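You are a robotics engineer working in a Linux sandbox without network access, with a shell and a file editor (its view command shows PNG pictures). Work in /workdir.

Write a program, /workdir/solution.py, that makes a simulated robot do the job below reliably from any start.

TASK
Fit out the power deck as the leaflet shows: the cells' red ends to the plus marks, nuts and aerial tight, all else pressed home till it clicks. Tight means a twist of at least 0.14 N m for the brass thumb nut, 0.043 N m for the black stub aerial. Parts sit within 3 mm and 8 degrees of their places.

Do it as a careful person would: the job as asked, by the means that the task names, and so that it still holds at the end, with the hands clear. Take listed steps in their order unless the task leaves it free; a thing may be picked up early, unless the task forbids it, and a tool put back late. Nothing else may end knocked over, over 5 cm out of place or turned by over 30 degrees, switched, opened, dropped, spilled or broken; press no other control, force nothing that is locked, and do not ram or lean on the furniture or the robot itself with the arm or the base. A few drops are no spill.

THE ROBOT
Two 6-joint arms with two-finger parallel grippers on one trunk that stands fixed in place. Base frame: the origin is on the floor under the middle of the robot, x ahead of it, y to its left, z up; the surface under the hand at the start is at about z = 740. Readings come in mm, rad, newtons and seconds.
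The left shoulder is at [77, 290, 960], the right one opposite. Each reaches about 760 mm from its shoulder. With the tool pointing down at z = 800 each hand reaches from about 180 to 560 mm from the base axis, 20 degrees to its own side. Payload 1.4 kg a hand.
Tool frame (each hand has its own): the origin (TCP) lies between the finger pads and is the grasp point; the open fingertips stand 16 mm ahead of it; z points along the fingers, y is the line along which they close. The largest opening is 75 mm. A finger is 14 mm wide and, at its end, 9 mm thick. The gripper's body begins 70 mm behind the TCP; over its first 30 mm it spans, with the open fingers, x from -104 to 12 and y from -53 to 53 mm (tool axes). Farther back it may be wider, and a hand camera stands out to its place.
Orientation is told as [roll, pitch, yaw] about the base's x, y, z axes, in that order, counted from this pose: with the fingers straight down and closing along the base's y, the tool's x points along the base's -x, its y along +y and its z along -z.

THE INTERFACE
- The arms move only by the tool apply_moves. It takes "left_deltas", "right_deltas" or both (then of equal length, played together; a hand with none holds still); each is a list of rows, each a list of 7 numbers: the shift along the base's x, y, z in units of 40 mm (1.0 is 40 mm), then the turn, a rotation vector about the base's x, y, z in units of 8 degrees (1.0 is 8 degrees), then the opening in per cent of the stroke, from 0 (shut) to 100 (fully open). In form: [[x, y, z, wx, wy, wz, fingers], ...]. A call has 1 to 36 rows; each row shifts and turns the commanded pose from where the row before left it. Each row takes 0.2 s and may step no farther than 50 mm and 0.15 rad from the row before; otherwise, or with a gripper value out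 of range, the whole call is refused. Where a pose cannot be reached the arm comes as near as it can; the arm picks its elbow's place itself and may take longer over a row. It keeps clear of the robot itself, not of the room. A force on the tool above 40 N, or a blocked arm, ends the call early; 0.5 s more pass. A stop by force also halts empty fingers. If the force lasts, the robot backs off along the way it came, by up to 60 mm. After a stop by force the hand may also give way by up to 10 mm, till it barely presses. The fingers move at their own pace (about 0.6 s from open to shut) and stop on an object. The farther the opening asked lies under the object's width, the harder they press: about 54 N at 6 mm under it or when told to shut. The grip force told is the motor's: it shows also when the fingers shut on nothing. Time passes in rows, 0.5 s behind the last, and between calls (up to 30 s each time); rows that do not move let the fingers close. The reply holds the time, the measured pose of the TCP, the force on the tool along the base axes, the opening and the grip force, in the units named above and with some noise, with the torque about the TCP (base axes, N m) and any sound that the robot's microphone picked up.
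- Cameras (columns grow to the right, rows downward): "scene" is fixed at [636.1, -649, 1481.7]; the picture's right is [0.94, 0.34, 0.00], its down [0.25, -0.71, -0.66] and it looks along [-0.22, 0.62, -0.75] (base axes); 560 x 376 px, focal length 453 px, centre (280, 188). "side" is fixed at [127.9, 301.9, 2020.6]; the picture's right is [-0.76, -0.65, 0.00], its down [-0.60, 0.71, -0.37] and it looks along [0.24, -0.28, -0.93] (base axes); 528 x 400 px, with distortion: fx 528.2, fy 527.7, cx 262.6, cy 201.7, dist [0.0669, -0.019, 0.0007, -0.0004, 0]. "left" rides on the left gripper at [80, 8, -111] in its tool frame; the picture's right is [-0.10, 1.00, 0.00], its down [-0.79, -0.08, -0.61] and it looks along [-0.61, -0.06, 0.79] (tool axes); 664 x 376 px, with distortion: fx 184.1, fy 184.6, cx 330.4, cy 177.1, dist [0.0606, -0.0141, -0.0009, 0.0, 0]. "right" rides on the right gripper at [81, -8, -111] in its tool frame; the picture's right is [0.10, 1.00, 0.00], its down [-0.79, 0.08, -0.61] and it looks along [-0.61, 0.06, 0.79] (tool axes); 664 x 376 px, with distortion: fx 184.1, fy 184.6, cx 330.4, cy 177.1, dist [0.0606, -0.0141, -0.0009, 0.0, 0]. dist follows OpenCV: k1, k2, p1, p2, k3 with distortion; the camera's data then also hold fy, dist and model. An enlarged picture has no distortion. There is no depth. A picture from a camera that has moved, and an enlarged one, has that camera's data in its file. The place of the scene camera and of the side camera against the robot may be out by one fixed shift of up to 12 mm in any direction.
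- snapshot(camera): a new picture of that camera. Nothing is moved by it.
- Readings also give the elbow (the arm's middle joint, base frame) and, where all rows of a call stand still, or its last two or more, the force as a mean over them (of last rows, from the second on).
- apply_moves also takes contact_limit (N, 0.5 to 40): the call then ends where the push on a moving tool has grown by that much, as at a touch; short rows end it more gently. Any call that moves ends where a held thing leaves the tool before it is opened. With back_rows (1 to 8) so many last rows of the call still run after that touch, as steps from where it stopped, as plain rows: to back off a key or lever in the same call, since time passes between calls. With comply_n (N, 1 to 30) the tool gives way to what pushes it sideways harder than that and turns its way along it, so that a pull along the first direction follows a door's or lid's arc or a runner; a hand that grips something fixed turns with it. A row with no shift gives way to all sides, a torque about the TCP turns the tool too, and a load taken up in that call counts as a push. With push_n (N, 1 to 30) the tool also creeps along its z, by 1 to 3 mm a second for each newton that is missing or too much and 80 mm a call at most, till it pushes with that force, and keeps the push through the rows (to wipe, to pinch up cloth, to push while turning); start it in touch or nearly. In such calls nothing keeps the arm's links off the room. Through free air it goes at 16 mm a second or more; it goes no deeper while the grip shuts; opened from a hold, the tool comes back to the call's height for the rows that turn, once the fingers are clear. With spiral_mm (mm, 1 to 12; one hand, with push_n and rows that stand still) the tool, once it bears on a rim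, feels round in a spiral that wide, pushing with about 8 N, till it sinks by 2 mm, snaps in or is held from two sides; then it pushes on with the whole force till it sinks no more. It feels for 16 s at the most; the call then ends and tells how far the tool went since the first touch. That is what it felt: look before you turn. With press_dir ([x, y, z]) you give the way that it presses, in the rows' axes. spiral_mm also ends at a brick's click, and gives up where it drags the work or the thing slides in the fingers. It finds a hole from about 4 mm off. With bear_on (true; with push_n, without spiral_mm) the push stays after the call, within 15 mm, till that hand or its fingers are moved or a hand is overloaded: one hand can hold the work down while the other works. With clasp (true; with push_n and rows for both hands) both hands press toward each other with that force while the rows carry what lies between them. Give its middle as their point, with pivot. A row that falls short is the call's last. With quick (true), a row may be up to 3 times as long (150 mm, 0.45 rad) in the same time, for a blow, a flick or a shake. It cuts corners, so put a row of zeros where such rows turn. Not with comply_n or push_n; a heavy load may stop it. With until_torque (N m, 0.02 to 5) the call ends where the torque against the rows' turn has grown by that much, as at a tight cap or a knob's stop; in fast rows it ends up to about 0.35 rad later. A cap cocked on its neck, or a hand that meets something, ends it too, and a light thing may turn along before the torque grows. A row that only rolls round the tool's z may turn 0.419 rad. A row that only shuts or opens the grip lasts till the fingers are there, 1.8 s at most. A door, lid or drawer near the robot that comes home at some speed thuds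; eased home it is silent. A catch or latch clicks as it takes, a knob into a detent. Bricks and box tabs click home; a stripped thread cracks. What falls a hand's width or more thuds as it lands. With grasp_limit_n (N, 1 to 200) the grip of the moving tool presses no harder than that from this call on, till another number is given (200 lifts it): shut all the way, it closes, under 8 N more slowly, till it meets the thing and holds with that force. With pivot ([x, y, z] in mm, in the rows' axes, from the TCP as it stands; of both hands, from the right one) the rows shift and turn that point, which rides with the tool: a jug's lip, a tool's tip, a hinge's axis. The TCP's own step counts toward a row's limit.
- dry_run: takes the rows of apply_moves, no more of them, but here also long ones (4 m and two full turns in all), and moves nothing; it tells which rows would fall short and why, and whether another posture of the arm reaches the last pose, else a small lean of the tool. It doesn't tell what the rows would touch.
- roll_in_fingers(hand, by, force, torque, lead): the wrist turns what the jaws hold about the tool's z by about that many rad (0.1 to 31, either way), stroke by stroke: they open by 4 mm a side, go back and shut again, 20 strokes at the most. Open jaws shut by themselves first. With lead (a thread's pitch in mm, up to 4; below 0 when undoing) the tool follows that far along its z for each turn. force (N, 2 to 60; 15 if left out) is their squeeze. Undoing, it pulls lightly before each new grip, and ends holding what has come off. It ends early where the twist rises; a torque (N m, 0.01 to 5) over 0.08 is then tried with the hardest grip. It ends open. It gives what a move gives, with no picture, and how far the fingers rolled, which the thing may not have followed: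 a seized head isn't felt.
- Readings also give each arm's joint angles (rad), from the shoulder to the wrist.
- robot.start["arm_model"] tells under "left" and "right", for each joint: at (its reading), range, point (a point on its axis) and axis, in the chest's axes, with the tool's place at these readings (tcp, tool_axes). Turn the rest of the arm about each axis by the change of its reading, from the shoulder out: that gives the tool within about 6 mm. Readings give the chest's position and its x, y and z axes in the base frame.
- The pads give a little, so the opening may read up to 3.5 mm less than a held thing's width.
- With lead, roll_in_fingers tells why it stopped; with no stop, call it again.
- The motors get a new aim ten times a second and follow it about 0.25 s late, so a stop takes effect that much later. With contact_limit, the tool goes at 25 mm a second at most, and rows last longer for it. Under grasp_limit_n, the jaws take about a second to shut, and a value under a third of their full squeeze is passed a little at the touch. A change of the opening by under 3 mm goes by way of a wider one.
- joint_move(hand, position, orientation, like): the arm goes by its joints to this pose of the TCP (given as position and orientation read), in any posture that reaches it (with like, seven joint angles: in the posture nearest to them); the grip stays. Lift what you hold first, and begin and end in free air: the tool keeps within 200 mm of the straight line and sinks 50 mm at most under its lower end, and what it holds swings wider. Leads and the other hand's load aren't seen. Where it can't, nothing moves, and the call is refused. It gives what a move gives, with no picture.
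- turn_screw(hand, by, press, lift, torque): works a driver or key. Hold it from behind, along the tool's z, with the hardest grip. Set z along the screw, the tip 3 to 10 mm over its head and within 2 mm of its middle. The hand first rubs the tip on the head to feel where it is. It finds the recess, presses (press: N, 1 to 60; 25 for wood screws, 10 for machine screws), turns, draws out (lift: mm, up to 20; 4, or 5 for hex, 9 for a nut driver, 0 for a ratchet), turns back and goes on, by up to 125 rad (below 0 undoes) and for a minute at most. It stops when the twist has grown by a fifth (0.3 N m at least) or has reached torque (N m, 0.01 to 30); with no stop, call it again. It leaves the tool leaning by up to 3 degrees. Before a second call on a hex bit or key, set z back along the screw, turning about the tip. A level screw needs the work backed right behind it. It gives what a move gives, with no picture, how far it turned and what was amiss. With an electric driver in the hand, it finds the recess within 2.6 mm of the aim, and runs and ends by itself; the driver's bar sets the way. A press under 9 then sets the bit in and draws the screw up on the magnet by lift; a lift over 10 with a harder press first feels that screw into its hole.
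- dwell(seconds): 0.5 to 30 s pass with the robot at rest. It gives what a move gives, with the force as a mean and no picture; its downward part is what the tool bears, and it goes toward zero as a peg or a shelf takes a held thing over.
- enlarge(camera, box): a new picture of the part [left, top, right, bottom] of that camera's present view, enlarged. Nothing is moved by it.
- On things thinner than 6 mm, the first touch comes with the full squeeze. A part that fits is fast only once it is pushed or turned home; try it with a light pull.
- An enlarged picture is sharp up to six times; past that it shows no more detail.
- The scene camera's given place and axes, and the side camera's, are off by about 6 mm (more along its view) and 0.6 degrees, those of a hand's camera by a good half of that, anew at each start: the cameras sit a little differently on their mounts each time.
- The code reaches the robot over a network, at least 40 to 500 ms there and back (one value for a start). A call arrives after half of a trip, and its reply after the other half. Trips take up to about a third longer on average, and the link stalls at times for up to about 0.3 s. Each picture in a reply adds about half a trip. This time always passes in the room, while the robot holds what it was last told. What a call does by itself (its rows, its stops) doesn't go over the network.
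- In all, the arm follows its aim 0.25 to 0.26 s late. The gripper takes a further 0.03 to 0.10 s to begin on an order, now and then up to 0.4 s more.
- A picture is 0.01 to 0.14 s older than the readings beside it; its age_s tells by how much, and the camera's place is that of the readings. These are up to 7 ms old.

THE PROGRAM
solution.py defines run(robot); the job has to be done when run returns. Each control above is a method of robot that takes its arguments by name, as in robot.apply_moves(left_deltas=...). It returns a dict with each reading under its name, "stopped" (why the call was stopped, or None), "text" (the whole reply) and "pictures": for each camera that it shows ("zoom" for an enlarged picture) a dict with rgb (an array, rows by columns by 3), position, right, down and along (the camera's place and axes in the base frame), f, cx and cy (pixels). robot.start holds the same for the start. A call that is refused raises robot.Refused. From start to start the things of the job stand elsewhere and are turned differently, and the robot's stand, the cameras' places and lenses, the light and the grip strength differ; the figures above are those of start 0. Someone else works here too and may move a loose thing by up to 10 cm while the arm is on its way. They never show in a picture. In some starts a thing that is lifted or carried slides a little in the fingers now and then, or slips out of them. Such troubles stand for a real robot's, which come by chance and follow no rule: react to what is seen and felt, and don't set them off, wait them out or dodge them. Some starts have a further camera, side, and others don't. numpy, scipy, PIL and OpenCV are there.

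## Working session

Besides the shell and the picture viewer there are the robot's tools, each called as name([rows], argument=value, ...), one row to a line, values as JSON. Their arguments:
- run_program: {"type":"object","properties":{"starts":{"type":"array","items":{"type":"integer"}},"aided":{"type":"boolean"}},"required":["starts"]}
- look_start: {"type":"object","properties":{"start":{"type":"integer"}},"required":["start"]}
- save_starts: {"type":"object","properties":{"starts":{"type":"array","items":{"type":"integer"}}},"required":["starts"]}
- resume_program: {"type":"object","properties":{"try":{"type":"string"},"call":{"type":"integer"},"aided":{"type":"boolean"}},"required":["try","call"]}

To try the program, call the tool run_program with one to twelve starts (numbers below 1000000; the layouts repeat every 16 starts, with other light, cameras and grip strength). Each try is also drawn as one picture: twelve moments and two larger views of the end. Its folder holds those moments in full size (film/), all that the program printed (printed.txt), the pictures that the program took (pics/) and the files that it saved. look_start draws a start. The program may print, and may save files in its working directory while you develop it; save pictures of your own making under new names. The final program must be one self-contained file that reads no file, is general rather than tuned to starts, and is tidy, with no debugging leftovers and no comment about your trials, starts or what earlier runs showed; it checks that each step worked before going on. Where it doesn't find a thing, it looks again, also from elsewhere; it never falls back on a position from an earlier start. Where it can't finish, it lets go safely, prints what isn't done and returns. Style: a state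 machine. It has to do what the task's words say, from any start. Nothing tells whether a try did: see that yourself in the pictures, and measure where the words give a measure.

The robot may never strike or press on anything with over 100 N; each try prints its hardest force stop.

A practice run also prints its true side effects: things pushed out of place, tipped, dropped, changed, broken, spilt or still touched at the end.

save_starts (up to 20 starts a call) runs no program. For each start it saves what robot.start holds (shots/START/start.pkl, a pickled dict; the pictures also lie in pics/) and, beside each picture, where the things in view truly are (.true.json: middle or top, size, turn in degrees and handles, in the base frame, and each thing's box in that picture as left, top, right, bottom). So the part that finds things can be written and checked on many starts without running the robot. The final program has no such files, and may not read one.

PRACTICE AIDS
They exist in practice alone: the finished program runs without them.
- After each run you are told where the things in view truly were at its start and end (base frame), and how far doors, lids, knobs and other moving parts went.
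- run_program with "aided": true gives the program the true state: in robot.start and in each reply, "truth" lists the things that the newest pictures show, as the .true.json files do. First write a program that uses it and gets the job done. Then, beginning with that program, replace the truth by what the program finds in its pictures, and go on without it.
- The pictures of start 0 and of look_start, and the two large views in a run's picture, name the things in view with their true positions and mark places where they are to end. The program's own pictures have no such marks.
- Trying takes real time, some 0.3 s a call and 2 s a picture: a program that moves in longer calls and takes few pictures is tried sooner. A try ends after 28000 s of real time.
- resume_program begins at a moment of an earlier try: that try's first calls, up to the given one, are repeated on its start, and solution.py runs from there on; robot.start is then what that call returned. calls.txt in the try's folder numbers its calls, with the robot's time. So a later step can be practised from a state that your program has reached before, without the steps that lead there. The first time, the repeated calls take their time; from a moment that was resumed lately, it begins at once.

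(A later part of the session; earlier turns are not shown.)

```bash
cd /workdir; cat dev/show.sh; grep -n "observe\|errors\|env" runs/025_start412/dbg.txt | cut -c1-260 | head -70
```

```text
#!/bin/bash
# show.sh run from to [grep -v pattern]
awk -v a=$2 -v b=$3 '$1>=a && $1<=b' /workdir/runs/$1/dbg.txt | grep -v "route.*\[0\]" | grep -Ev "${4:-zzzz}" | sed -E 's/ +/ /g; s/stopped in row ([0-9]+) \((left|right) hand\): the force on the tool changed.*/STOP \1/' | cut -c1-${W:-200}
1: env {'OPENBLAS_NUM_THREADS': '1', 'OMP_NUM_THREADS': '1'} 2 2 /workdir/runs/025_start412
23:30 errors left 111 [1.03 1.   0.97] [  5.69 -14.59  -0.81  -0.13  -0.63   0.63  -0.28  -0.02  -0.02   1.21   1.17  -1.05   0.44   0.41   3.24   1.48  -0.03  -0.01  -0.02  -0.03  -0.04  -0.05   2.17   2.56   5.47  -0.13   0.38   0.15]
43:51 errors right 25 [1.03 1.   0.97] [  5.39 -12.19   0.65  -0.24  -0.69   1.02   0.45  -0.53  -0.27  -2.07   0.83  -0.42   0.62   1.04   2.11   2.61  -0.12  -0.02   0.    -0.02  -0.07  -0.01  -3.19  -1.23  -3.3   -0.08  -0.43  -0.11]
47:54 observe left [ -0. 110.  -9.] [('clamp', 1.0), ('blue fuse', 0.9), ('thumb nut', 0.85), ('cell', 0.85), ('stand', 0.84), ('relay', 0.46), ('receiver', 0.32)]
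50:56 observe left [-39.93 127.29  11.53] [('thumb nut', 1.0), ('clamp', 0.92), ('blue fuse', 0.84), ('board', 0.32)]
53:58 observe left [-194.63  193.65    6.33] [('board', 0.84), ('cell', 0.75), ('receiver', 0.36), ('blue fuse', 0.3)]
56:60 observe left [-14.13 198.73  -5.61] [('cell', 0.86), ('blue fuse', 0.84), ('aerial', 0.78)]
59:62 observe left [  20. -110.   -9.] [('relay', 0.34)]
62:64 observe left [-50.9  -94.85   3.4 ] [('receiver', 0.73)]
65:66 observe left [205. -80.  -9.] [('driver', 0.91), ('charger', 0.87), ('driver', 0.86), ('arming link', 0.83)]
68:68 observe left [-205.   60.   -9.] [('thumb nut', 1.0), ('thumb nut', 0.85), ('red fuse', 0.84)]
71:70 observe left [150. 305.  -9.] [('relay', 0.94)]
74:72 observe left [ 215. -300.   -9.] []
77:74 observe left [395. -40.  -9.] []
80:76 observe left [-125.  410.   -9.] []
83:78 observe left [-165.  -50.   -9.] [('red fuse', 1.0), ('thumb nut', 0.87), ('receiver', 0.76)]
86:80 observe left [ 130. -145.   -9.] [('driver', 0.9), ('charger', 0.87), ('driver', 0.81)]
90:83 observe right [ 390. -260.   -9.] []
94:86 observe left [320. 170.  -9.] [('cell', 0.96), ('arming link', 0.83)]
98:88 observe left [-195.08  193.34    6.38] [('board', 0.82), ('cell', 0.75), ('thumb nut', 0.49), ('blue fuse', 0.46)]
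121:116 observe left [-198.63   29.84    0.26] [('thumb nut', 1.0), ('red fuse', 1.0)]
192:235 observe left [-102.53  125.32    0.1 ] [('thumb nut', 0.99), ('blue fuse', 0.84)]
271:375 observe left [296.14 170.45   0.49] [('relay', 0.96), ('arming link', 0.82), ('cell', 0.56)]
280:379 observe left [  0.54 242.03   1.45] [('cell', 0.99), ('aerial', 0.91), ('blue fuse', 0.87)]
289:390 observe left [  0.78 241.23  -0.32] [('cell', 1.0), ('aerial', 0.91), ('blue fuse', 0.9)]
316:427 observe left [299.26 171.58   0.41] [('relay', 0.99), ('cell', 0.94), ('arming link', 0.77)]
325:431 observe left [296.3  169.94   0.46] [('relay', 0.98), ('cell', 0.91)]
339:451 observe left [-187.75   87.84   10.5 ] [('cell', 0.99), ('receiver', 0.39)]
363:482 observe left [135.87 110.06  -1.87] [('aerial', 0.89), ('driver', 0.81)]
366:484 observe left [135. 110.  -9.] [('aerial', 0.9), ('driver', 0.83), ('clamp', 0.37)]
369:486 observe left [35. 30. -9.] [('driver', 0.92), ('blue fuse', 0.86)]
372:488 observe left [45. 10. -9.] [('charger', 0.93), ('driver', 0.55)]
375:490 observe left [45. 10. -9.] [('driver', 0.94), ('charger', 0.92)]
378:492 observe left [290. 180.  -9.] [('relay', 0.95), ('arming link', 0.85)]
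381:494 observe left [ -5. 335.  -9.] [('aerial', 0.9)]
384:496 observe left [330. -95.  -9.] []
387:498 observe left [-130.  210.   -9.] [('blue fuse', 0.45)]
390:500 observe left [ 110. -185.   -9.] [('driver', 0.89), ('charger', 0.85)]
393:502 observe left [-150.   50.   -9.] []
396:504 observe left [ -35. -125.   -9.] [('receiver', 0.84)]
399:506 observe left [-110.  -10.   -9.] [('red fuse', 1.0), ('receiver', 0.71)]
402:508 observe left [-105.    5.   -9.] [('red fuse', 1.0), ('receiver', 0.63)]
406:511 observe right [ 260. -275.   -9.] []
410:514 observe left [-200.  400.   -9.] []
413:516 observe left [-355.  225.   -9.] []
416:518 observe left [-335.  135.   -9.] []
419:520 observe left [ 250. -150.   -9.] [('driver', 0.9)]
422:522 observe left [ 210. -355.   -9.] []
426:525 observe right [490.  -5.  -9.] [('relay', 0.38), ('relay', 0.37), ('relay', 0.31), ('relay', 0.3)]
431:528 observe left [136.17 110.73  -3.33] [('aerial', 0.88), ('driver', 0.7), ('clamp', 0.35)]
434:530 observe left [135. 110.  -9.] [('arming link', 0.78), ('driver', 0.67), ('blue fuse', 0.65), ('clamp', 0.31)]
437:532 observe left [75.  0. -9.] [('driver', 0.95), ('driver', 0.81)]
440:534 observe left [45. 10. -9.] [('driver', 0.83), ('driver', 0.68)]
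443:536 observe left [45. 10. -9.] [('driver', 0.91), ('driver', 0.81)]
446:538 observe left [165. 285.  -9.] [('relay', 0.94), ('aerial', 0.88)]
449:540 observe left [  90. -150.   -9.] []
452:542 observe left [ 325. -105.   -9.] [('driver', 0.93), ('arming link', 0.8)]
455:544 observe left [-105.  270.   -9.] []
458:546 observe left [-155.   40.   -9.] [('red fuse', 0.99)]
461:548 observe left [-80. -95.  -9.] [('red fuse', 0.96), ('receiver', 0.6)]
464:550 observe left [-80. 430.  -9.] []
467:552 observe left [ 250. -180.   -9.] [('driver', 0.91), ('driver', 0.86), ('charger', 0.83)]
470:554 observe left [-105.    5.   -9.] [('red fuse', 1.0)]
473:556 observe left [405.  30.  -9.] [('arming link', 0.82)]
476:558 observe left [-190.  170.   -9.] []
479:560 observe left [ 150. -315.   -9.] []
482:562 observe left [  45. -250.   -9.] []
485:564 observe left [-355.  270.   -9.] []
489:567 observe right [ 315. -350.   -9.] []
494:570 observe left [137.6  109.01  -2.62] [('arming link', 0.79), ('driver', 0.53), ('clamp', 0.35)]
```

```bash
cd /workdir; cat src/d_vision.py; cat dev/sheet.py dev/st.py
```

```text
# ---------------------------------------------------------------------------
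# Vision: fitting shapes to the edges in a picture
# ---------------------------------------------------------------------------

class Picture:
    """An undistorted picture and its pinhole camera."""

    def __init__(self, data, balance=1.0):
        self.rgb = np.ascontiguousarray(data['rgb'] * balance, np.float32)
        self.f, self.centre = float(data['f']), np.array([data['cx'], data['cy']], float) - 0.5
        axes = Rotation.from_matrix(np.array([data['right'], data['down'], data['along']]).T).as_matrix()
        self.told = pose(data['position'], axes)
        self.size = np.array(self.rgb.shape[1::-1])
        self.soft = cv2.GaussianBlur(self.rgb, (0, 0), 0.7)

    def pixels(self, points):
        """Where points given in the camera's frame show."""
        return points[..., :2] / np.maximum(points[..., 2:], 1.0) * self.f + self.centre

    def rays(self, pixels):
        pixels = np.asarray(pixels, float)
        return np.concatenate([(pixels - self.centre) / self.f, np.ones(pixels.shape[:-1] + (1,))], -1)

    def contains(self, pixels, border=0):
        return ((pixels >= border) & (pixels <= self.size - 1 - border)).all(-1)

    def painted(self, things):
        """The colour of what these (shape, pose, margin) show at each pixel, or -1; higher solids hide lower ones."""
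        colours = np.full(self.size[::-1], -1, np.int8)
        for shape, where, margin in things:
            for solid in sorted(shape.solids, key=lambda solid: solid.rings[..., 2].max()):
                seen = apply(where, solid.rings.reshape(-1, 3))
                if seen[:, 2].max() > 20:
                    hull = cv2.convexHull(np.clip(np.round(self.pixels(seen)), -2e4, 2e4).astype(np.int32))
                    rim = max(1, round(2 * (margin + solid.rounding) * self.f / seen[:, 2].max()))
                    cv2.fillConvexPoly(colours, hull, solid.colour)
                    cv2.polylines(colours, [hull], True, solid.colour, rim)
        return colours

    def covered(self, things):
        return self.painted(things) >= 0

    def sample(self, pixels):
        grid = np.ascontiguousarray(pixels, np.float32)
        return cv2.remap(self.soft, grid, None, cv2.INTER_LINEAR, borderMode=cv2.BORDER_REPLICATE)


class Outline:
    """The edge points of a shape that show in a picture; `blockers` are (shape, pose, margin) in the camera's frame."""

    def __init__(self, picture, shape, where, blockers=(), most=900, border=3):
        eye = inv(where)[:3, 3]
        points, outward, weight, is_outline = shape.edges_from(eye)
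        seen = apply(where, points)
        end_on = np.abs((shape.tangents * (points - eye)).sum(1)) > 0.97 * np.linalg.norm(points - eye, axis=1)
        index = np.flatnonzero((weight > 0) & ~end_on & (seen[:, 2] > 20) & picture.contains(picture.pixels(seen), border))
        if len(index) > 2 * most:
            index = index[np.linspace(0, len(index) - 1, 2 * most).astype(int)]
        index = index[~shape.hides(points[index], eye)]
        for other, place, margin in blockers:
            into = inv(place)
            index = index[~other.hides(apply(into, seen[index]), into[:3, 3], margin)]
        self.picture, self.index = picture, index
        self.points, self.outward, self.tangents = points[index], outward[index], shape.tangents[index]
        self.weight, self.is_outline = weight[index], is_outline[index]

    def __len__(self):
        return len(self.index)

    def project(self, where):
        """The points in the camera's frame, their pixels and the edges' outward normals in the picture."""
        seen = apply(where, self.points)
        pixels = self.picture.pixels(seen)
        along = self.picture.pixels(seen + 0.1 * self.tangents @ where[:3, :3].T) - pixels
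        normals = np.c_[along[:, 1], -along[:, 0]] / np.linalg.norm(along, axis=1, keepdims=True)
        across = self.picture.pixels(seen + 0.1 * self.outward @ where[:3, :3].T) - pixels
        return seen, pixels, normals * np.where((normals * across).sum(1) < 0, -1, 1)[:, None]


def edge_candidates(picture, pixels, normals, reach, keep=3):
    """The strongest colour steps across each edge point: their offsets in pixels and their strengths."""
    steps = np.arange(-reach - 2, reach + 3)
    line = pixels[:, None] + steps[:, None] * normals[:, None]
    along = np.c_[-normals[:, 1], normals[:, 0]][:, None]
    profile = sum(picture.sample(line + k * along) for k in (-2, 0, 2)) / 3
    slope = np.linalg.norm(profile[:, 2:] - profile[:, :-2], axis=2) / 2
    before, here, after = slope[:, :-2], slope[:, 1:-1], slope[:, 2:]
    peaks = np.where((here >= before) & (here > after), here, 0)
    best = np.argsort(-peaks, axis=1)[:, :keep]
    before, here, after, strength = (np.take_along_axis(a, best, 1) for a in (before, here, after, peaks))
    return best - reach + np.clip((after - before) / np.maximum(2 * (2 * here - before - after), 1e-6), -0.5, 0.5), strength


def edge_jacobian(picture, seen, normals, pivot):
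    """How the edge points move along their normals as the shape shifts and turns about `pivot`."""
    depth = seen[:, 2:]
    shift = picture.f / depth * np.c_[normals, -(normals * seen[:, :2]).sum(1, keepdims=True) / depth]
    return np.c_[shift, np.cross(seen - pivot, shift)]


def spread(axes, shift, turn):
    """Information matrix of a pose known to within `shift` mm and `turn` degrees along the given axes."""
    both = np.kron(np.eye(2), axes[:3, :3])
    return both @ np.diag(1 / np.r_[np.ones(3) * shift, np.ones(3) * turn * DEG] ** 2) @ both.T


class Fit:
    """A shape's pose in the camera's frame, drawn from `guess` to the picture's edges and held by a prior."""

    def __init__(self, picture, shape, guess, prior, information, blockers=(), reaches=(8, 4, 3), most=900):
        self.pose, self.score, self.support, self.count, self.evidence = guess, 0.0, 0.0, 0, np.zeros((6, 6))
        for reach in reaches:
            self.outline = outline = Outline(picture, shape, self.pose, blockers, most)
            if len(outline) < 12:
                return
            _, pixels, normals = outline.project(self.pose)
            offsets, strength = edge_candidates(picture, pixels, normals, reach)
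            targets = (pixels * normals).sum(1, keepdims=True) + offsets
            sure = strength ** 2 / (strength ** 2 + 5.0 ** 2)
            sure *= np.sqrt(strength / np.maximum(strength.max(1, keepdims=True), 1e-6))
            for width in np.geomspace(reach * 0.6, max(0.9, reach * 0.2), 5):
                seen = apply(self.pose, outline.points)
                errors = targets - (picture.pixels(seen) * normals).sum(1, keepdims=True)
                belief = sure / (1 + (errors / width) ** 2) ** 2
                pick = belief.argmax(1)[:, None]
                error, belief = np.take_along_axis(errors, pick, 1)[:, 0], np.take_along_axis(belief, pick, 1)[:, 0]
                jacobian = edge_jacobian(picture, seen, normals, self.pose[:3, 3])
                noise = 0.6 ** 2 + (0.22 * picture.f / seen[:, 2]) ** 2
                weights = belief * outline.weight / noise
                # Glare and blur make a whole outline swell or shrink, which must not be taken for nearness.
                swell = weights * outline.is_outline
                weighted = jacobian.T * weights - np.outer(swell @ jacobian, swell) / (swell.sum() + 5 / noise.mean())
                self.evidence = weighted @ jacobian
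                pull = weighted @ error + information @ difference(self.pose, prior)
                self.pose = moved(self.pose, np.linalg.solve(self.evidence + information, pull))
        self.error, self.belief, self.count = error, belief, len(outline)
        matched = (np.abs(errors) < 1.5) & (strength > 3.0)
        self.score = float(np.average(matched.any(1), weights=outline.weight))
        self.support = outline.weight.sum() * (self.score - 0.4)

    def doubt(self, shift, turn):
        """The covariance of what the picture alone says, with so much added for errors common to all its edges."""
        lever = motion_at(-self.pose[:3, :3] @ self.outline.points.mean(0))
        common = lever @ np.linalg.inv(spread(np.eye(4), shift, turn)) @ lever.T
        return np.linalg.inv(self.evidence + spread(np.eye(4), 100, 60)) + common


def colour_bins(rgb):
    return np.clip(rgb, 0, 255).astype(int) // 8 @ [1024, 32, 1]


def colour_density(rgb, blur):
    counts = np.bincount(colour_bins(rgb).ravel(), minlength=32 ** 3).reshape(32, 32, 32)
    return ndimage.gaussian_filter(counts / counts.sum(), blur).ravel().astype(np.float32)


def appearances(colour, metal, glare=0.2, glare_level=50):
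    """How likely a surface is to show in each colour, given shade, a share of glare and the camera's cast."""
    chance, n = np.random.default_rng(0), 40000
    shade = np.exp(chance.normal(-0.2, 0.65, (n, 1)) if metal else chance.normal(0, 0.42, (n, 1)))
    sheen = chance.exponential(np.where(chance.random((n, 1)) < (0.5 if metal else glare), glare_level, 4))
    return colour_density((np.array(colour) * shade + sheen) * chance.normal(1, 0.07, (n, 3)), 0.8)


APPEARANCES = np.array([appearances(colour, k in (BRASS, STEEL)) for k, colour in enumerate(PALETTE)])
POSSIBLE = (APPEARANCES > 2e-5) | (np.array([appearances(colour, False, 1.0, 90) for colour in PALETTE]) > 1e-5)


def disc(radius):
    return cv2.getStructuringElement(cv2.MORPH_ELLIPSE, (2 * round(radius) + 1,) * 2)


def grown(mask, radius):
    return cv2.dilate(mask.astype(np.uint8), disc(radius)) > 0


def strange(picture, shape, where):
    """A mask of the patches where a shape should show, but something of another colour does."""
    painted, scale = picture.painted([(shape, where, 0)]), picture.f / norm(where[:3, 3])
    odd, bins = painted >= 0, colour_bins(picture.soft)
    for colour in np.unique(painted[odd]):
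        odd &= ~(grown(painted == colour, 1.5 * scale) & POSSIBLE[colour][bins])
    return grown(cv2.erode(odd.astype(np.uint8), disc(2 * scale)), 6 * scale)


class Cues:
    """Maps of a shrunken picture: where it shows an edge of each direction, and each colour of the kit."""

    DIRECTIONS = 12

    def __init__(self, picture, shrink, reach, hidden=False):
        self.picture, self.shrink, self.reach = picture, shrink, reach
        small = cv2.resize(picture.rgb, None, fx=1 / shrink, fy=1 / shrink, interpolation=cv2.INTER_AREA)
        free = cv2.resize(np.zeros(picture.size[::-1], np.uint8) | hidden, small.shape[1::-1]) == 0
        self.common = colour_density(small[free], 1.0) * 0.5 + 1e-5
        colours = self.likeness(np.arange(len(PALETTE))[:, None, None], small)
        small = cv2.GaussianBlur(small, (0, 0), 0.7)
        gx, gy = (cv2.Sobel(small, cv2.CV_32F, *order, scale=1 / 8) for order in ((1, 0), (0, 1)))
        xx, xy, yy = (gx * gx).sum(2), (gx * gy).sum(2), (gy * gy).sum(2)
        edges = []
        for angle in np.arange(self.DIRECTIONS) * math.pi / self.DIRECTIONS:
            c, s = math.cos(angle), math.sin(angle)
            across = np.maximum(c * c * xx + 2 * c * s * xy + s * s * yy, 0)
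            edges.append((across / (xx + yy + 1e-3)) ** 4 * np.sqrt(across / (across + 12.0 ** 2)))
        maps = np.where(free, np.concatenate([edges, colours]), np.float32(0.12))
        maps = np.pad(maps, [(0, 0), *[(2 * reach + 1,) * 2] * 2], constant_values=0.12)
        self.windows = np.lib.stride_tricks.sliding_window_view(maps, (2 * reach + 1,) * 2, axis=(1, 2))

    def likeness(self, colours, rgb):
        """How much more these pixels look like the given colours of the kit than like the picture at large."""
        likely = APPEARANCES[colours, colour_bins(rgb)]
        return likely / (likely + self.common[colour_bins(rgb)])

    def gather(self, pixels, channels):
        spots = np.round((pixels + 0.5) / self.shrink - 0.5).astype(int) + self.reach + 1
        spots = np.clip(spots, 0, np.array(self.windows.shape[2:0:-1]) - 1)
        return self.windows[channels, spots[..., 1], spots[..., 0]]

    def edge_match(self, pixels, normals):
        """For each shift within reach, the mean response at these edge points."""
        ways = np.round(np.arctan2(normals[..., 1], normals[..., 0]) / math.pi * self.DIRECTIONS).astype(int)
        return self.gather(pixels, ways % self.DIRECTIONS).mean(-3)

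    def colour_match(self, pixels, colours):
        return self.gather(pixels, self.DIRECTIONS + colours).mean(-3)


def by_weight(weights, count):
    """Indices spread evenly over the weights."""
    return np.searchsorted(np.cumsum(weights), (np.arange(count) + 0.5) / count * weights.sum())


def swung(picture, where, shift):
    """The pose turned about the camera so that the picture's middle shifts by so many pixels."""
    a, b = unit(picture.rays(picture.size / 2)), unit(picture.rays(picture.size / 2 + shift))
    return pose(turn=rot(np.cross(a, b))) @ where


def search(picture, shape, guesses, radius, blockers=(), keep=3, shrink=2):
    """The best matches of a shape's edges within `radius` pixels of the guessed poses, best first."""
    cues, found = Cues(picture, shrink, int(radius / shrink)), []
    for guess in guesses:
        outline = Outline(picture, shape, guess, blockers, most=200)
        if len(outline) < 12:
            continue
        _, pixels, normals = outline.project(guess)
        chosen = by_weight(outline.weight, 150)
        scores = cues.edge_match(pixels[chosen], normals[chosen])
        for _ in range(2):
            _, score, _, at = cv2.minMaxLoc(scores)
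            found.append((score, swung(picture, guess, (np.array(at) - cues.reach) * shrink)))
            cv2.circle(scores, at, 4, 0, -1)
    found.sort(key=lambda item: -item[0])
    return [where for _, where in found[:keep]]


def locate(picture, shape, guess, covariance, blockers=(), good=0.75):
    """Fit a shape whose pose in the camera's frame is known to within a covariance, searching till the fit is good."""
    outline, information = Outline(picture, shape, guess, blockers, most=200), np.linalg.inv(covariance)
    doubt, chance, fits = 0.0, np.random.default_rng(0), []
    if len(outline) >= 12:
        seen, _, normals = outline.project(guess)
        jacobian = edge_jacobian(picture, seen, normals, guess[:3, 3])
        doubt = math.sqrt(np.percentile((jacobian @ covariance * jacobian).sum(1), 80))
    if doubt <= 3:
        return Fit(picture, shape, guess, guess, information, blockers, (8, 5, 3))
    best, middle = None, outline.points.mean(0)
    for scale in (1.3, 0.7, 2.0, 0.7):
        about = best.pose if scale < 1 else guess
        starts = [about]
        for change in chance.multivariate_normal(np.zeros(6), scale ** 2 * covariance, 40 if doubt > 9 else 12):
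            other = moved(about, change)
            starts.append(swung(picture, other, picture.pixels(apply(about, middle)) - picture.pixels(apply(other, middle))))
        starts = search(picture, shape, starts, min(2.7 * scale * doubt, 150), blockers, keep=4, shrink=3 if doubt > 9 else 2)
        fits += [Fit(picture, shape, start, guess, information, blockers, (14, 9, 6, 4, 3)) for start in starts or [guess]]
        best = max(fits, key=lambda fit: fit.support)
        if best.score > good:
            break
    return best


def white_balance(picture, shape, where):
    """Gains that take the camera's colour cast off the cream parts of a shape."""
    surface, solids = shape.surface_from(inv(where)[:3, 3], 400)
    pixels = picture.pixels(apply(where, surface))
    rgb = picture.sample(pixels[None])[0][picture.contains(pixels) & (shape.colours[solids] == CREAM)]
    rgb = rgb[(rgb.max(1) < 245) & (rgb.min(1) > 110)]
    if len(rgb) < 15:
        return np.ones(3)
    gains = np.median(PALETTE[CREAM] / rgb * rgb.mean(1, keepdims=True), axis=0)
    return gains / gains.mean()


class Posture:
    """One way in which a shape can rest on the table, with templates to find it by."""

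    def __init__(self, shape, rest, turns):
        self.shape, self.rest, self.turns, self.templates = shape, rest, np.asarray(turns), {}
        self.height = apply(rest, shape.corners)[:, 2].max()

    def seen_from(self, elevation):
        """Edge points, their tangents, surface points and their colours at each turn, for an eye toward +x."""
        if elevation not in self.templates:
            shape, rows, views = self.shape, [], {}
            for turn in self.turns:
                near = round(turn / 0.26)
                if near not in views:
                    eye = apply(inv(self.rest) @ pose(turn=rot_z(-0.26 * near) @ rot_y(-elevation)), [350, 0, 0])
                    points, _, weight, _ = shape.edges_from(eye)
                    edge = by_weight(weight, 250)
                    edge = edge[~shape.hides(points[edge], eye)]
                    edge = edge[by_weight(np.ones(len(edge)), 56)]
                    surface, solids = shape.surface_from(eye, 40)
                    views[near] = points[edge], points[edge] + 0.1 * shape.tangents[edge], surface, shape.colours[solids]
                where = pose(turn=rot_z(turn)) @ self.rest
                rows.append([*(apply(where, points) for points in views[near][:3]), views[near][3]])
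            self.templates[elevation] = [np.array(column) for column in zip(*rows)]
        return self.templates[elevation]

    def match(self, cues, camera, pixel):
        """The best score and pose of this posture round a pixel."""
        picture = cues.picture
        place = ground(picture, camera, pixel, TABLE_Z + self.height / 2) - [0, 0, self.height / 2]
        eye = unit(camera[:3, 3] - place)
        facing = rot_z(math.atan2(eye[1], eye[0]))
        *points, colours = self.seen_from(round(math.asin(eye[2]) / 0.17) * 0.17)
        edge, ahead, surface = (picture.pixels(apply(inv(camera) @ pose(place, facing), p)) for p in points)
        scores = cues.colour_match(surface, colours)
        if scores.max() < 0.3:
            return 0.0, None
        scores *= cues.edge_match(edge, (ahead - edge)[..., ::-1] * [1, -1])
        turn, row, column = np.unravel_index(scores.argmax(), scores.shape)
        pixel = pixel + (np.array([column, row]) - cues.reach) * cues.shrink
        place = ground(picture, camera, pixel, TABLE_Z + self.height / 2) - [0, 0, self.height / 2]
        return float(scores.max()), pose(place, facing @ rot_z(self.turns[turn])) @ self.rest


def ground(picture, camera, pixels, z=TABLE_Z):
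    """Where the rays through pixels come down to a height."""
    rays = picture.rays(pixels) @ camera[:3, :3].T
    return camera[:3, 3] + rays * (z - camera[2, 3]) / np.minimum(rays[..., 2:], -1e-3)
import sys
sys.path.insert(0,'/workdir/dev')
from data import *
run,cols,cw,ch,sc=sys.argv[1],int(sys.argv[2]),int(sys.argv[3]),int(sys.argv[4]),float(sys.argv[5])
P=pictures(run); ns=[]
for a in sys.argv[6:]:
    if '-' in a: x,y=a.split('-'); ns+=[n for n in range(int(x),int(y)+1) if n in P]
    else: ns.append(int(a))
ims=[]
for n in ns:
    im=rgb(P[n]); y,x=max(0,(im.shape[0]-ch)//2),max(0,(im.shape[1]-cw)//2); ims.append(im[y:y+ch,x:x+cw])
sheet(ims,cols,labels=ns,scale=sc)
import sys,glob,pickle; sys.path.insert(0,'/workdir/dev')
from data import *
for f in sorted(glob.glob('/workdir/'+__import__('os').environ.get('SRC','src')+'/[a-z]_*.py')): exec(compile(open(f).read(),f,'exec'))
exec(open('/workdir/dev/log.py').read()); exec(open('/workdir/dev/x_run.py').read())
def log(*a):
    if VERBOSE and not (isinstance(a[0],str) and a[0]=='sight'): print(*a)
VERBOSE=True
def states(run):
    out=[]
    with open(f'/workdir/runs/{run}/states.pkl','rb') as f:
        while True:
            try: out.append(pickle.load(f))
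            except EOFError: break
    return out
def job_at(run,call,name=None):
    s=[s for s in states(run) if s[0]<=call and name in (None,s[1])][-1]; print('state',s[:3])
    return _load(None,s[3])[0]
def picture_at(run,n,balance=1.0,P={}):
    if run not in P: P[run]=pictures(run)
    m=dict(P[run][n]['meta']); m['rgb']=rgb(P[run][n]); return Picture(m,balance)
def overlay(p,items,name='/workdir/pics/m.png',scale=1.5):
    im=cv2.resize(p.rgb.clip(0,255).astype(np.uint8),None,fx=scale,fy=scale,interpolation=cv2.INTER_CUBIC)
    for k,(shape,where) in enumerate(items):
        o=Outline(p,shape,where)
        if len(o):
            for x,y in (o.project(where)[1]+.5)*scale: cv2.circle(im,(int(x),int(y)),0,[(255,0,255),(0,255,0),(255,255,0)][k%3],1)
    if name: cv2.imwrite(name,im[:,:,::-1])
    return im
```

```bash
cd /workdir; python3 dev/sheet.py 025_start412 2 1328 752 0.6 54 482 484 528 570 530; cat dev/ob4.py | head -40
```

```text
# detection benchmark with View.find: ob4.py prefix every out [wide]
exec(open('/workdir/dev/ob2.py').read().split("def pick")[0])
prefix,every,out=sys.argv[1],int(sys.argv[2]),sys.argv[3]; res=[]; t00=_time.process_time()
for run in sorted(os.path.basename(r) for r in glob.glob(f'/workdir/runs/{prefix}_*')):
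    x,y,a=DK[int(run.split('start')[1])%16]; L=read_log(run)
    cs=[int(l.split()[0]) for l in open(f'/workdir/runs/{run}/dbg.txt') if ' observe ' in l]; ch=[s[0] for s in states(run) if s[1]=='choose'][0]
    for call in [c for c in cs if ch<c<800][::every]:
        job,h,p=ready(run,call); b=job.bench; v=b.view(h,None,0); free0=~p.covered(h.blockers()+[(b.assembly,inv(h.camera)@b.deck,1.0)])
        found=v.find([(k,q) for k in (*KINDS,STAND) if b.loose_count(k) for q in ([k.usual]+k.postures[1:]*(len(sys.argv)>4 and k in (DRIVER,RELAY,NUT)))])
        T=b.deck@inv(pose([x,y,749],rot_z(a*DEG))); tr=[(NAMES[t['name']],apply(T,t['centre']),t) for t in L[call][3]['truth'] if t['name'] in NAMES]
        near=lambda f,K,c: f.kind is K and norm((f.middle-c)[:2])<16+.03*norm(c-b.deck[:3,3])
        def right(f,t):
            if not f.kind.fold or f.kind in FUSES or f.kind is CELL: return f.kind in FUSES or f.pose[2,2]>.9 or f.kind is CELL
            d=(yaw_of(inv(T)@f.pose)/DEG-t['yaw'])%(360/f.kind.fold); return f.pose[2,2]>.9 and min(d,360/f.kind.fold-d)<20
        hit=[(K.name,*max([(round(f.quality,2),right(f,t)) for f in found if near(f,K,c)],default=(0,True))) for K,c,t in tr if (t.get('tilt') or 0)<10+90*(K in FUSES) and v.at(free0,c+np.array([[0,0,0],[20,0,0],[-20,0,0],[0,20,0],[0,-20,0]]),25).all() and b.loose_count(K) and norm(apply(inv(b.deck),c)[:2]/[115,55])>1.2]
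        false=[(f.kind.name,round(float(f.quality),2),run,call) for f in found if f.kind is not STAND and f.quality>.5 and not any(near(f,K,c) for K,c,t in tr)]
        res.append((run,call,hit,false))
    read_log.__defaults__[0].clear(); picture_at.__defaults__[1].clear()
import collections; pickle.dump(res,open(out,'wb')); C=collections.Counter
H=[h for r in res for h in r[2]]; F=[f for r in res for f in r[3]]
print(len(res),len(H),'mean %.3f'%np.mean([h[1] for h in H]),'<=.55:',dict(C(h[0] for h in H if h[1]<=.55)),'wrong way',dict(C(h[0] for h in H if not h[2] and h[1]>.4)),'false',[f for f in F if f[1]>.55],'cpu %.0f'%(_time.process_time()-t00))
print({k:round(float(np.mean([h[1] for h in H if h[0]==k])),2) for k in C(h[0] for h in H)})
```

View /workdir/pics/m.png

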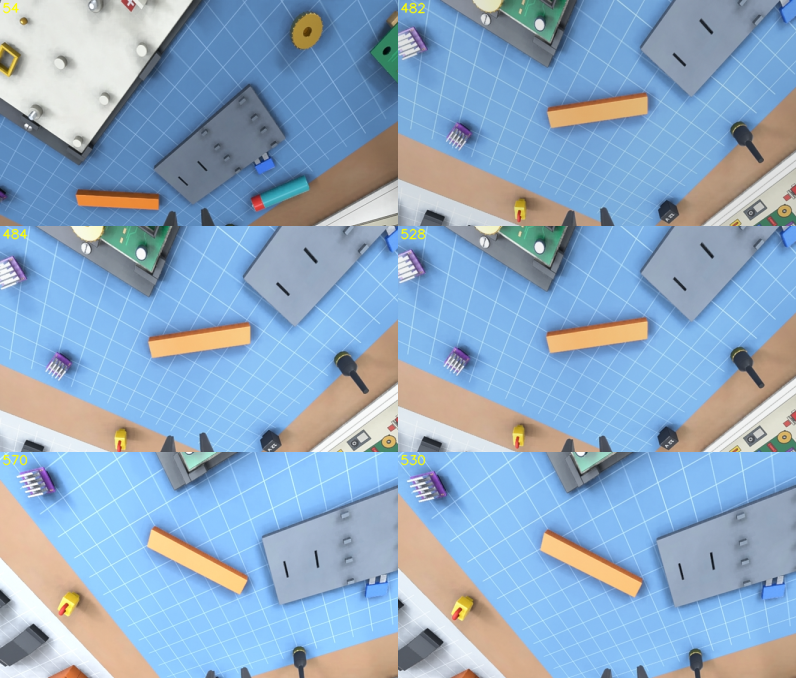

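```bash
cd /workdir; python3 dev/sum.py 025_start471 025_start506 025_start389 025_start410 025_start430 025_start484 025_start492 025_start499 025_start503 | cut -c1-200; cat dev/ob2.py
```

```text
--- 025_start471 o*9 
 68 boar L0(0.5) @ 101:=0.68/-0.1/F o 
 104 nut L30(4.4)> o 
 127 nut R0(0.4) @ 161:=0.67/4.0/F s*9 t*2 209:=0.68/0.9/T o 
 212 nut L0(0.4) @ 255:=0.46/3.8/F s*10 t*2 307:=0.69/-0.3/T o 
 310 cell L0(3.1)> o 
 330 cell L0(0.1) @ 358:snap 362:=0.8/-0.3/T o 
 364 cell L8(0.1) @ 395:snap 399:=0.78/-0.5/T o 
 402 clam R22(1.3) 426:snap @ 432:=0.99/0.6/T o 
 435 char L30(5.2)> o 
 457 char R0(0.9) 482:snap @ 489:=0.83/0.8/T o 
 492 driv L0(0.1) 513:snap @ 519:=0.85/0.7/T o 
 521 driv L0(0.1) 541:snap @ 546:=0.9/0.7/T o 
 549 fuse R15(13.4)> o 
 565 fuse R49(13.7) o 
 569 fuse R30(14.8)> o*3 
 598 fuse L41(3.6) 614:P 648:snap @ 653:=0.78/-0.7/T o 
 656 fuse R90(7.4)> o 
 660 fuse R90(7.4)> T:pped on purpo o*2 
 678 fuse R90(7.5)> o 
 682 fuse R90(7.5)> o 
 706 fuse L41(4.0) 721:P @ 751:snap 755:=0.67/-1.0/T o 
 758 rela R30(2.2) T:pped on purpo o*51 
 874 rela R41(4.0)> o 
 901 rela R0(0.2) @ 924:snap 928:=0.99/-0.2/T o 
 931 rece L0(5.8)> o 
 953 rece L22(2.8) 971:snap @ 976:=0.62/0.2/T o 
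 978 link R0(0.0) 1006:snap @ 1011:=0.81/0.0/T o 
 1013 aeri R0(0.1) @ 1049:pop 1053:=0.77/1.2/F s*5 t*3 1087:=0.72/2.7/T 1093:snap 1096:push 1099:=0.48/0.8/T
--- 025_start506 o*10 
 67 boar L22(2.8) @ 94:=0.71/1.5/F o 
 97 nut L0(0.4) @ 138:=0.57/3.8/F s*9 t*8 192:=0.64/0.1/T o 
 195 nut R0(0.4) o 
 201 nut R0(1.3) o 
 207 nut L0(2.4) o*43 
 311 nut R0(3.4) o 
 317 nut L0(3.9) o 
 323 nut L0(5.1) o 
 329 nut R0(4.5) o 
 335 nut R0(5.3) o 
 341 nut L22(5.7)> o 
 366 nut R0(0.6) @ 411:=0.6/4.3/F s*9 t*5 462:=0.77/-0.1/T o 
 466 cell L0(0.1) @ 497:snap 501:=0.84/0.6/T o 
 504 cell R22(1.4) @ 531:snap 535:=0.68/-0.0/T o 
 537 clam R0(3.2) @ 567:snap 571:=1.0/0.2/T o 
 573 char R0(0.5) 593:snap @ 599:=0.91/0.8/T o 
 601 driv R0(0.1) 621:snap @ 628:=0.89/0.8/T o 
 630 driv R0(0.1) 651:snap @ 656:=0.87/0.5/T o 
 658 fuse R56(6.2) 675:P @ 704:snap 708:=0.77/-1.4/T 719:push 722:=0.71/0.7/T o 
 724 fuse R90(7.4)> o 
 747 fuse R41(4.0) 762:P @ 791:snap 795:=0.82/1.2/T o 
 797 rela R0(0.2) 821:snap @ 826:=0.96/-0.6/T o 
 828 rece L0(1.7) 847:snap @ 853:=0.76/0.7/T o 
 856 link R22(1.3) @ 877:snap 881:=0.65/0.1/T o 
 883 aeri R0(0.1) @ 932:=0.83/1.4/F 939:pop s*5 t*3 965:=0.81/3.7/T 973:snap 974:push 977:=0.6/0.7/T
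--- 025_start389 o*7 
 61 boar L22(2.8) @ 87:=0.72/0.1/F o 
 90 nut L45(4.8)> T:art slipped o 100:LEFT o*2 
 104 nut R52(5.0)> o 
 127 nut R0(0.4) @ 160:=0.65/4.5/F s*9 t*3 209:=0.7/0.4/T o 
 213 nut L0(0.4) @ 251:=0.69/4.4/F s*9 t*5 302:=0.71/-0.1/T o 
 306 cell R22(1.1) @ 334:snap 338:=0.69/0.7/T o 
 340 cell L8(0.1) @ 370:snap 374:=0.85/-0.5/T o 
 377 clam R22(2.5) @ 401:snap 407:=0.93/-0.3/T o 
 409 char L8(1.1) 431:snap @ 437:=0.87/0.5/T o 
 440 driv R22(1.7) 461:snap @ 467:=0.78/0.4/T o 
 469 driv R8(0.4) 492:snap @ 497:=0.87/0.7/T o 
 500 fuse L90(7.1)> o 
 523 fuse L41(3.6) 535:P @ 567:snap 571:=0.76/1.6/T o 
 574 fuse R90(7.4)> o 
 578 fuse R90(7.4)> o 
 602 fuse R41(4.0) 617:P @ 648:snap 652:=0.79/1.3/T o 
 654 rela L0(0.2) T:pped on purpo o*6 
 680 rela L60(5.0)> o 
 705 rela R0(0.2) @ 729:snap 733:=0.95/0.7/T o 
 736 rece L0(5.8)> o 
 757 rece L22(2.8) 777:snap @ 782:=0.69/0.4/T o 
 785 link R52(4.0)> o 
 789 link R52(4.0)> o 
 814 link R0(0.0) 836:snap @ 842:=0.7/1.0/T o 
 844 aeri R0(0.2) @ 883:pop 887:=0.8/1.2/F s*7 t*3 928:=0.8/4.4/T 935:snap 937:push 940:=0.58/0.4/T
--- 025_start410 o*9 
 64 boar L22(2.5) @ 88:=0.68/1.3/F o 
 91 nut L0(0.4) @ 127:=0.71/4.5/F s*9 t*5 178:=0.67/0.4/T o 
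 181 nut R0(0.4) o*3 
 191 nut R0(0.5) 
 193 nut R0(0.5) @ 231:=0.62/3.5/F s*9 t*5 282:=0.78/0.6/T o 
 286 cell L0(0.1) @ 313:snap 317:=0.87/0.3/T o 
 320 cell R22(1.4) @ 349:snap 353:=0.67/0.4/T o 
 355 clam R0(3.0) @ 381:snap 383:pop 385:=1.0/-0.1/F 391:snap 394:push 397:=1.0/1.2/T o 
 399 char R0(0.5) 418:snap @ 424:=0.88/1.0/T o 
 426 driv R0(0.1) T:pped on purpo o*12 
 463 driv R34(3.0) 485:snap @ 492:=0.82/0.2/T o 
 494 driv R38(3.5) 
 496 driv R0(0.1) 515:snap @ 522:=0.91/0.5/T o 
 524 fuse R56(6.2) 541:P @ 572:snap 576:=0.73/-0.9/T o 
 578 fuse R90(7.4)> o 
 600 fuse R41(4.0) 614:P @ 645:snap 649:=0.83/1.3/T o 
 651 rela R0(0.2) @ 673:snap 677:=1.0/-0.5/T o 
 679 rece L0(1.6) 699:snap @ 704:=0.76/0.9/T o 
 707 link R22(1.3) 725:snap @ 731:=0.61/-0.2/T o 
 733 aeri R0(0.1) T:pped on purpo o*2 
 750 aeri R41(4.2)> o 
 775 aeri R0(0.1) 803:pop @ 811:=0.79/1.7/F s*5 t*3 844:=0.78/1.1/T 850:snap 852:push 855:=0.57/0.7/T
--- 025_start430 o*9 
 65 boar L8(1.3) @ 94:=0.74/-0.1/F o 
 97 nut L0(0.4) o 
 101 nut L38(4.5)> o 
 124 nut R0(0.4) @ 164:=0.67/4.5/F s*9 t*6 216:=0.68/1.2/T o 
 220 nut L0(0.4) @ 258:=0.45/3.8/F s*9 t*5 309:=0.74/-0.2/T o 
 312 cell L0(2.0) @ 347:snap 351:=0.85/-0.1/T o 
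 354 cell R22(1.1) @ 384:snap 388:=0.62/-0.1/T o 
 390 clam R38(5.2) @ 421:snap 422:pop 425:=0.85/1.6/F 431:snap 435:push 438:=0.97/0.9/T o 
 440 char R8(0.9) T:pped on purpo o*2 
 457 char L15(1.5) @ 478:snap 485:=0.89/0.4/T o 
 488 driv R0(0.2) 508:snap @ 515:=0.84/0.5/T o 
 517 driv R45(4.3) @ 538:snap 543:=0.56/0.1/T o 
 546 fuse L90(6.9)> o 
 570 fuse L41(3.6) 586:P @ 622:snap 626:=0.66/0.0/T o 
 628 fuse L30(9.5)> o 
 652 fuse L41(4.0) 669:P @ 705:snap 709:=0.84/-1.1/T o 
 712 rela R0(1.2) @ 735:snap 739:=0.84/0.8/T o 
 742 rece L0(6.0)> o 
 764 rece L22(3.0) 784:snap @ 789:=0.68/0.4/T o 
 792 link R0(0.0) T:pped on purpo o*2 
 808 link R68(5.0)> o 
 812 link R68(5.0)> o 
 841 link L0(0.0) 863:snap @ 868:=0.71/0.5/T o 
 871 aeri R0(0.1) @ 922:=0.76/1.7/F 929:pop s*5 t*2 954:=0.78/3.1/T 961:snap 964:push 967:=0.58/0.6/T
--- 025_start484 o*8 
 62 boar L0(0.5) @ 95:=0.68/0.1/F o 
 98 nut L0(0.4) @ 138:=0.63/4.8/F s*9 t*5 190:=0.74/0.3/T o 
 193 nut L0(2.5) @ 232:=0.69/4.9/F s*10 t*3 288:=0.79/0.2/T o 
 291 cell L45(4.1)> o 
 296 cell L15(3.2)> o 
 316 cell L0(0.1) @ 349:snap 353:=0.87/0.8/T o 
 355 cell R45(4.4)> o 
 360 cell L45(4.1)> o 
 381 cell L8(0.1) @ 408:snap 412:=0.83/0.3/T o 
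 415 clam R0(0.0) 435:snap @ 443:=0.96/1.5/T o 
 445 char R0(0.5) 465:snap @ 471:=0.74/0.8/T o 
 473 driv L0(0.3) 495:snap @ 501:=0.81/1.0/T o 
 504 driv R0(0.1) 527:snap @ 532:=0.84/0.8/T o 
 534 fuse R56(7.6) 550:P 574:P @ 601:snap 605:=0.61/1.0/T o 
 607 fuse R15(8.8)> o 
 631 fuse L41(4.0) 648:P @ 685:snap 689:=0.83/0.2/T o 
 692 rela R0(0.2) @ 719:snap 723:=0.98/-0.2/T o 
 726 rece L0(4.6) 747:snap @ 754:=0.75/0.9/T o 
 757 link R0(0.0) 776:snap @ 782:=0.56/0.5/T o 
 784 aeri R22(3.4)> o 
 804 aeri R0(0.1) @ 856:=0.78/2.7/F 865:pop s*5 t*2 890:=0.78/2.6/T 897:snap 899:push 902:=0.59/0.7/T
--- 025_start492 o*12 
 74 boar L0(0.5) @ 99:=0.72/0.1/F o 
 102 nut L0(0.4) @ 135:=0.63/4.6/F s*9 t*6 187:=0.61/-0.9/T o 
 190 nut L0(0.4) @ 227:=0.65/4.5/F s*9 t*2 275:=0.65/-0.3/T o 
 278 cell L0(0.1) o 
 290 cell L15(1.7) @ 314:snap 318:=0.75/0.8/T o 
 320 cell L38(4.1)> o 
 341 cell L8(0.1) @ 365:snap 369:=0.74/-0.6/T o 
 371 clam L0(0.0) 394:snap @ 399:=0.97/1.8/T 409:push 412:=0.97/1.9/T o 
 414 char L8(2.1) 434:snap @ 440:=0.85/0.7/T o 
 442 driv L0(0.1) 461:snap @ 466:=0.87/0.5/T o 
 468 driv L8(0.3) 488:snap @ 493:=0.9/0.3/T o 
 495 fuse L90(7.0)> o 
 520 fuse L41(3.6) 537:P @ 572:snap 576:=0.75/0.7/T o 
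 578 fuse L15(8.9)> o 
 603 fuse L41(4.0) 618:P @ 648:snap 652:=0.81/1.3/T o 
 654 rela L30(2.9) 678:snap @ 683:=0.94/0.9/T o 
 685 rece L8(0.8) 702:snap @ 708:=0.69/0.7/T o 
 710 link L22(1.9) 739:snap @ 745:=0.69/-0.3/T o 
 747 aeri L0(0.1) 779:pop @ 787:=0.85/2.9/F s*5 t*2 819:=0.85/0.0/T 825:snap 825:push 828:=0.63/0.6/T
--- 025_start499 o*18 
 83 boar L8(0.7) @ 114:=0.69/0.2/F o 
 118 nut R30(4.4)> o 
 139 nut R0(0.4) @ 176:=0.56/4.6/F s*9 t*4 226:=0.71/0.9/T o 
 229 nut R0(0.4) @ 267:=0.55/3.2/F s*9 t*3 317:=0.81/0.7/T o 
 321 cell L0(0.8) @ 353:snap 357:=0.89/-0.9/T o 
 359 cell L8(0.1) @ 385:snap 389:=0.83/0.1/T o 
 392 clam R15(2.3) 414:snap @ 420:=0.96/0.7/T o 
 422 char R0(0.5) 443:snap @ 448:=0.78/0.2/T o 
 450 driv R0(0.1) 
 452 driv R0(0.3) 473:snap @ 480:=0.93/0.7/T o*5 
 490 driv R0(0.1) 514:snap @ 520:=0.88/0.6/T o 
 522 fuse R41(4.0) o 
 526 fuse R41(4.0) 542:P @ 576:snap 580:=0.76/-1.4/T o 
 582 fuse R90(7.4)> o 
 586 fuse R90(7.4)> o 
 610 fuse L41(4.0) 626:P @ 659:snap 663:=0.73/0.9/T o 
 665 rela L8(0.3) @ 692:snap 696:=0.89/0.4/T o 
 698 rece L0(1.7) 719:snap @ 725:=0.77/1.1/T o 
 727 link R0(0.0) 747:snap @ 752:=0.73/0.4/T o 
 754 aeri R30(3.6)> o 
 776 aeri R0(0.1) 808:pop @ 817:=0.82/0.9/F s*5 t*2 849:=0.81/3.7/T 855:snap 857:push 860:=0.54/0.5/T
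--- 025_start503 o*7 
 61 boar L0(0.5) @ 88:=0.69/0.2/F o 
 91 nut L30(4.4)> o 
 114 nut R0(0.4) @ 149:=0.52/4.3/F s*9 t*5 200:=0.77/0.9/T o 
 203 nut L0(0.4) @ 244:=0.46/4.2/F s*10 t*4 298:=0.65/-0.5/T o 
 301 cell L8(0.2) @ 328:snap 332:=0.78/1.9/T 345:push 348:=0.89/0.2/T o 
 350 cell L0(3.1)> o 
 373 cell L0(0.1) o 
 377 cell L22(1.3) @ 402:snap 406:=0.69/1.2/T o 
 409 clam R22(2.1) 433:snap @ 439:=0.95/0.3/T o 
 442 char L30(5.2)> o 
 462 char L8(0.9) 480:snap @ 487:=0.84/0.7/T o 
 489 driv L0(0.1) 509:snap @ 514:=0.85/0.8/T o 
 516 driv L0(0.1) 539:snap @ 545:=0.87/0.6/T o 
 548 fuse R112(13.4)> o 
 573 fuse L41(3.6) 588:P @ 626:snap 630:=0.77/-1.3/T o 
 633 fuse R90(7.4)> o 
 637 fuse R90(7.4)> o 
 662 fuse L41(4.0) 679:P 699:P @ 727:snap 731:=0.69/-1.3/T o 
 734 rela R30(2.2) @ 759:snap 763:=0.91/-0.1/T o 
 766 rece L0(2.1) 784:snap @ 791:=0.76/0.7/T o 
 793 link R0(0.0) 815:snap @ 820:=0.79/-1.0/T o 
 822 aeri R0(0.1) 854:pop @ 862:=0.82/1.2/F s*5 t*5 897:=0.78/2.6/T 903:snap 906:push 909:=0.6/1.1/T
# detection benchmark on a run's observations: ob2.py prefix part nparts every
exec(open('/workdir/dev/rp.py').read().split("if __name__")[0]); VERBOSE=False; cv2.setNumThreads(1); import copy
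NAMES={'green main board':BOARD,'brass thumb nut':NUT,'teal round cell':CELL,'orange cell clamp':CLAMP,'finned motor driver':DRIVER,'green charger module':CHARGER,'red fuse':RED_FUSE,'blue fuse':BLUE_FUSE,'black relay':RELAY,'grey radio receiver':RECEIVER,'black stub aerial':AERIAL,'yellow arming link':LINK}
DK={n:(380,40,-90) for n in range(16)}; DK.update({0:(380,-60,-90),6:(330,-110,-90),9:(380,-110,-90),12:(346,262,-45),**{k:(330,-10,-90) for k in (3,4,10,11,15)}})
def pick(v,matches,power=0):
    found=[]; taken=np.zeros(v.free.size,bool); keep=v.explained.copy()
    while matches:
        best=max(matches,key=lambda m:m.rate(v.explained))
        if best.thing.quality<.3: break
        if power: best=max((m for m in matches if m.thing.quality>.6*best.thing.quality and m.thing.quality>.3 and norm(m.thing.middle-best.thing.middle)<.6*min(m.thing.kind.radius,best.thing.kind.radius)),key=lambda m:m.thing.quality*max(1,m.fit.support)**power)
        found.append(copy.copy(best.thing))
        if best.thing.quality>.5: v.explain(best.thing)
        taken[best.inside]|=best.thing.kind is not STAND
        matches=[m for m in matches if m is not best and m.likeness and taken[m.inside].mean()<.4]
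    v.explained=keep; return found
def nudged(v,m):
    if m.likeness<.4: return m
    left=m.around[~v.explained.flat[m.around]]
    if len(left)<.06*len(m.around): return m
    a,b=(ground(v.picture,v.camera,np.mean(np.unravel_index(f,v.free.shape)[::-1],1)) for f in (left,m.around))
    return max(m,Match(v,Thing(m.thing.kind,shifted(m.thing.pose,3*unit(a-b+1e-6)))),key=lambda m:m.rate(v.explained))
def searched(v,m,t):
    if m.likeness<.4 or m.rate(v.explained)>.8: return m
    return max(m,Match(v,t,search=True),key=lambda m:m.rate(v.explained))
prefix=sys.argv[1]; part,n,every=map(int,sys.argv[2:5]); res=[]
for run in sorted(os.path.basename(r) for r in glob.glob(f'/workdir/runs/{prefix}_*'))[part::n]:
    x,y,a=DK[int(run.split('start')[1])%16]; L=read_log(run); first=states(run)[0][0]
    cs=[int(l.split()[0]) for l in open(f'/workdir/runs/{run}/dbg.txt') if ' observe ' in l]; ch=[s[0] for s in states(run) if s[1]=='choose'][0]
    for call in [c for c in cs if c>ch][::every]:
        job,h,p=ready(run,call); b=job.bench; v=b.view(h,None,0); free0=~p.covered(h.blockers()+[(b.assembly,inv(h.camera)@b.deck,1.0)])
        cands=v.candidates([(k,k.usual) for k in (*KINDS,STAND) if b.loose_count(k)]); ms=[Match(v,t) for t in cands]
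        T=b.deck@inv(pose([x,y,749],rot_z(a*DEG))); tr=[(NAMES[t['name']],apply(T,t['centre']),t) for t in L[call][3]['truth'] if t['name'] in NAMES]
        near=lambda f,K,c: f.kind is K and norm((f.middle-c)[:2])<16+.03*norm(c-b.deck[:3,3]); row=[]
        s1=[searched(v,m,t) for m,t in zip(ms,cands)]; s2=[nudged(v,m) for m in s1]
        for how,power in ((ms,0),(s1,0),(s1,1),(s2,0),(s2,1)):
            t0=_time.time(); found=pick(v,list(how),power)
            hit=[(K.name,round(max([f.quality for f in found if near(f,K,c)],default=0),2)) for K,c,t in tr if (t.get('tilt') or 0)<10+90*(K in FUSES) and v.at(free0,c+np.array([[0,0,0],[20,0,0],[-20,0,0],[0,20,0],[0,-20,0]]),25).all() and b.loose_count(K)]
            false=[(f.kind.name,round(float(f.quality),2),apply(inv(b.deck),f.middle)[:2].astype(int).tolist()) for f in found if f.kind is not STAND and f.quality>.5 and not any(near(f,K,c) for K,c,t in tr)]
            row.append((hit,false,_time.time()-t0))
        res.append((run,call,row))
    read_log.__defaults__[0].clear(); picture_at.__defaults__[1].clear()
    pickle.dump(res,open(f'/tmp/ob{part}.pkl','wb'))
```

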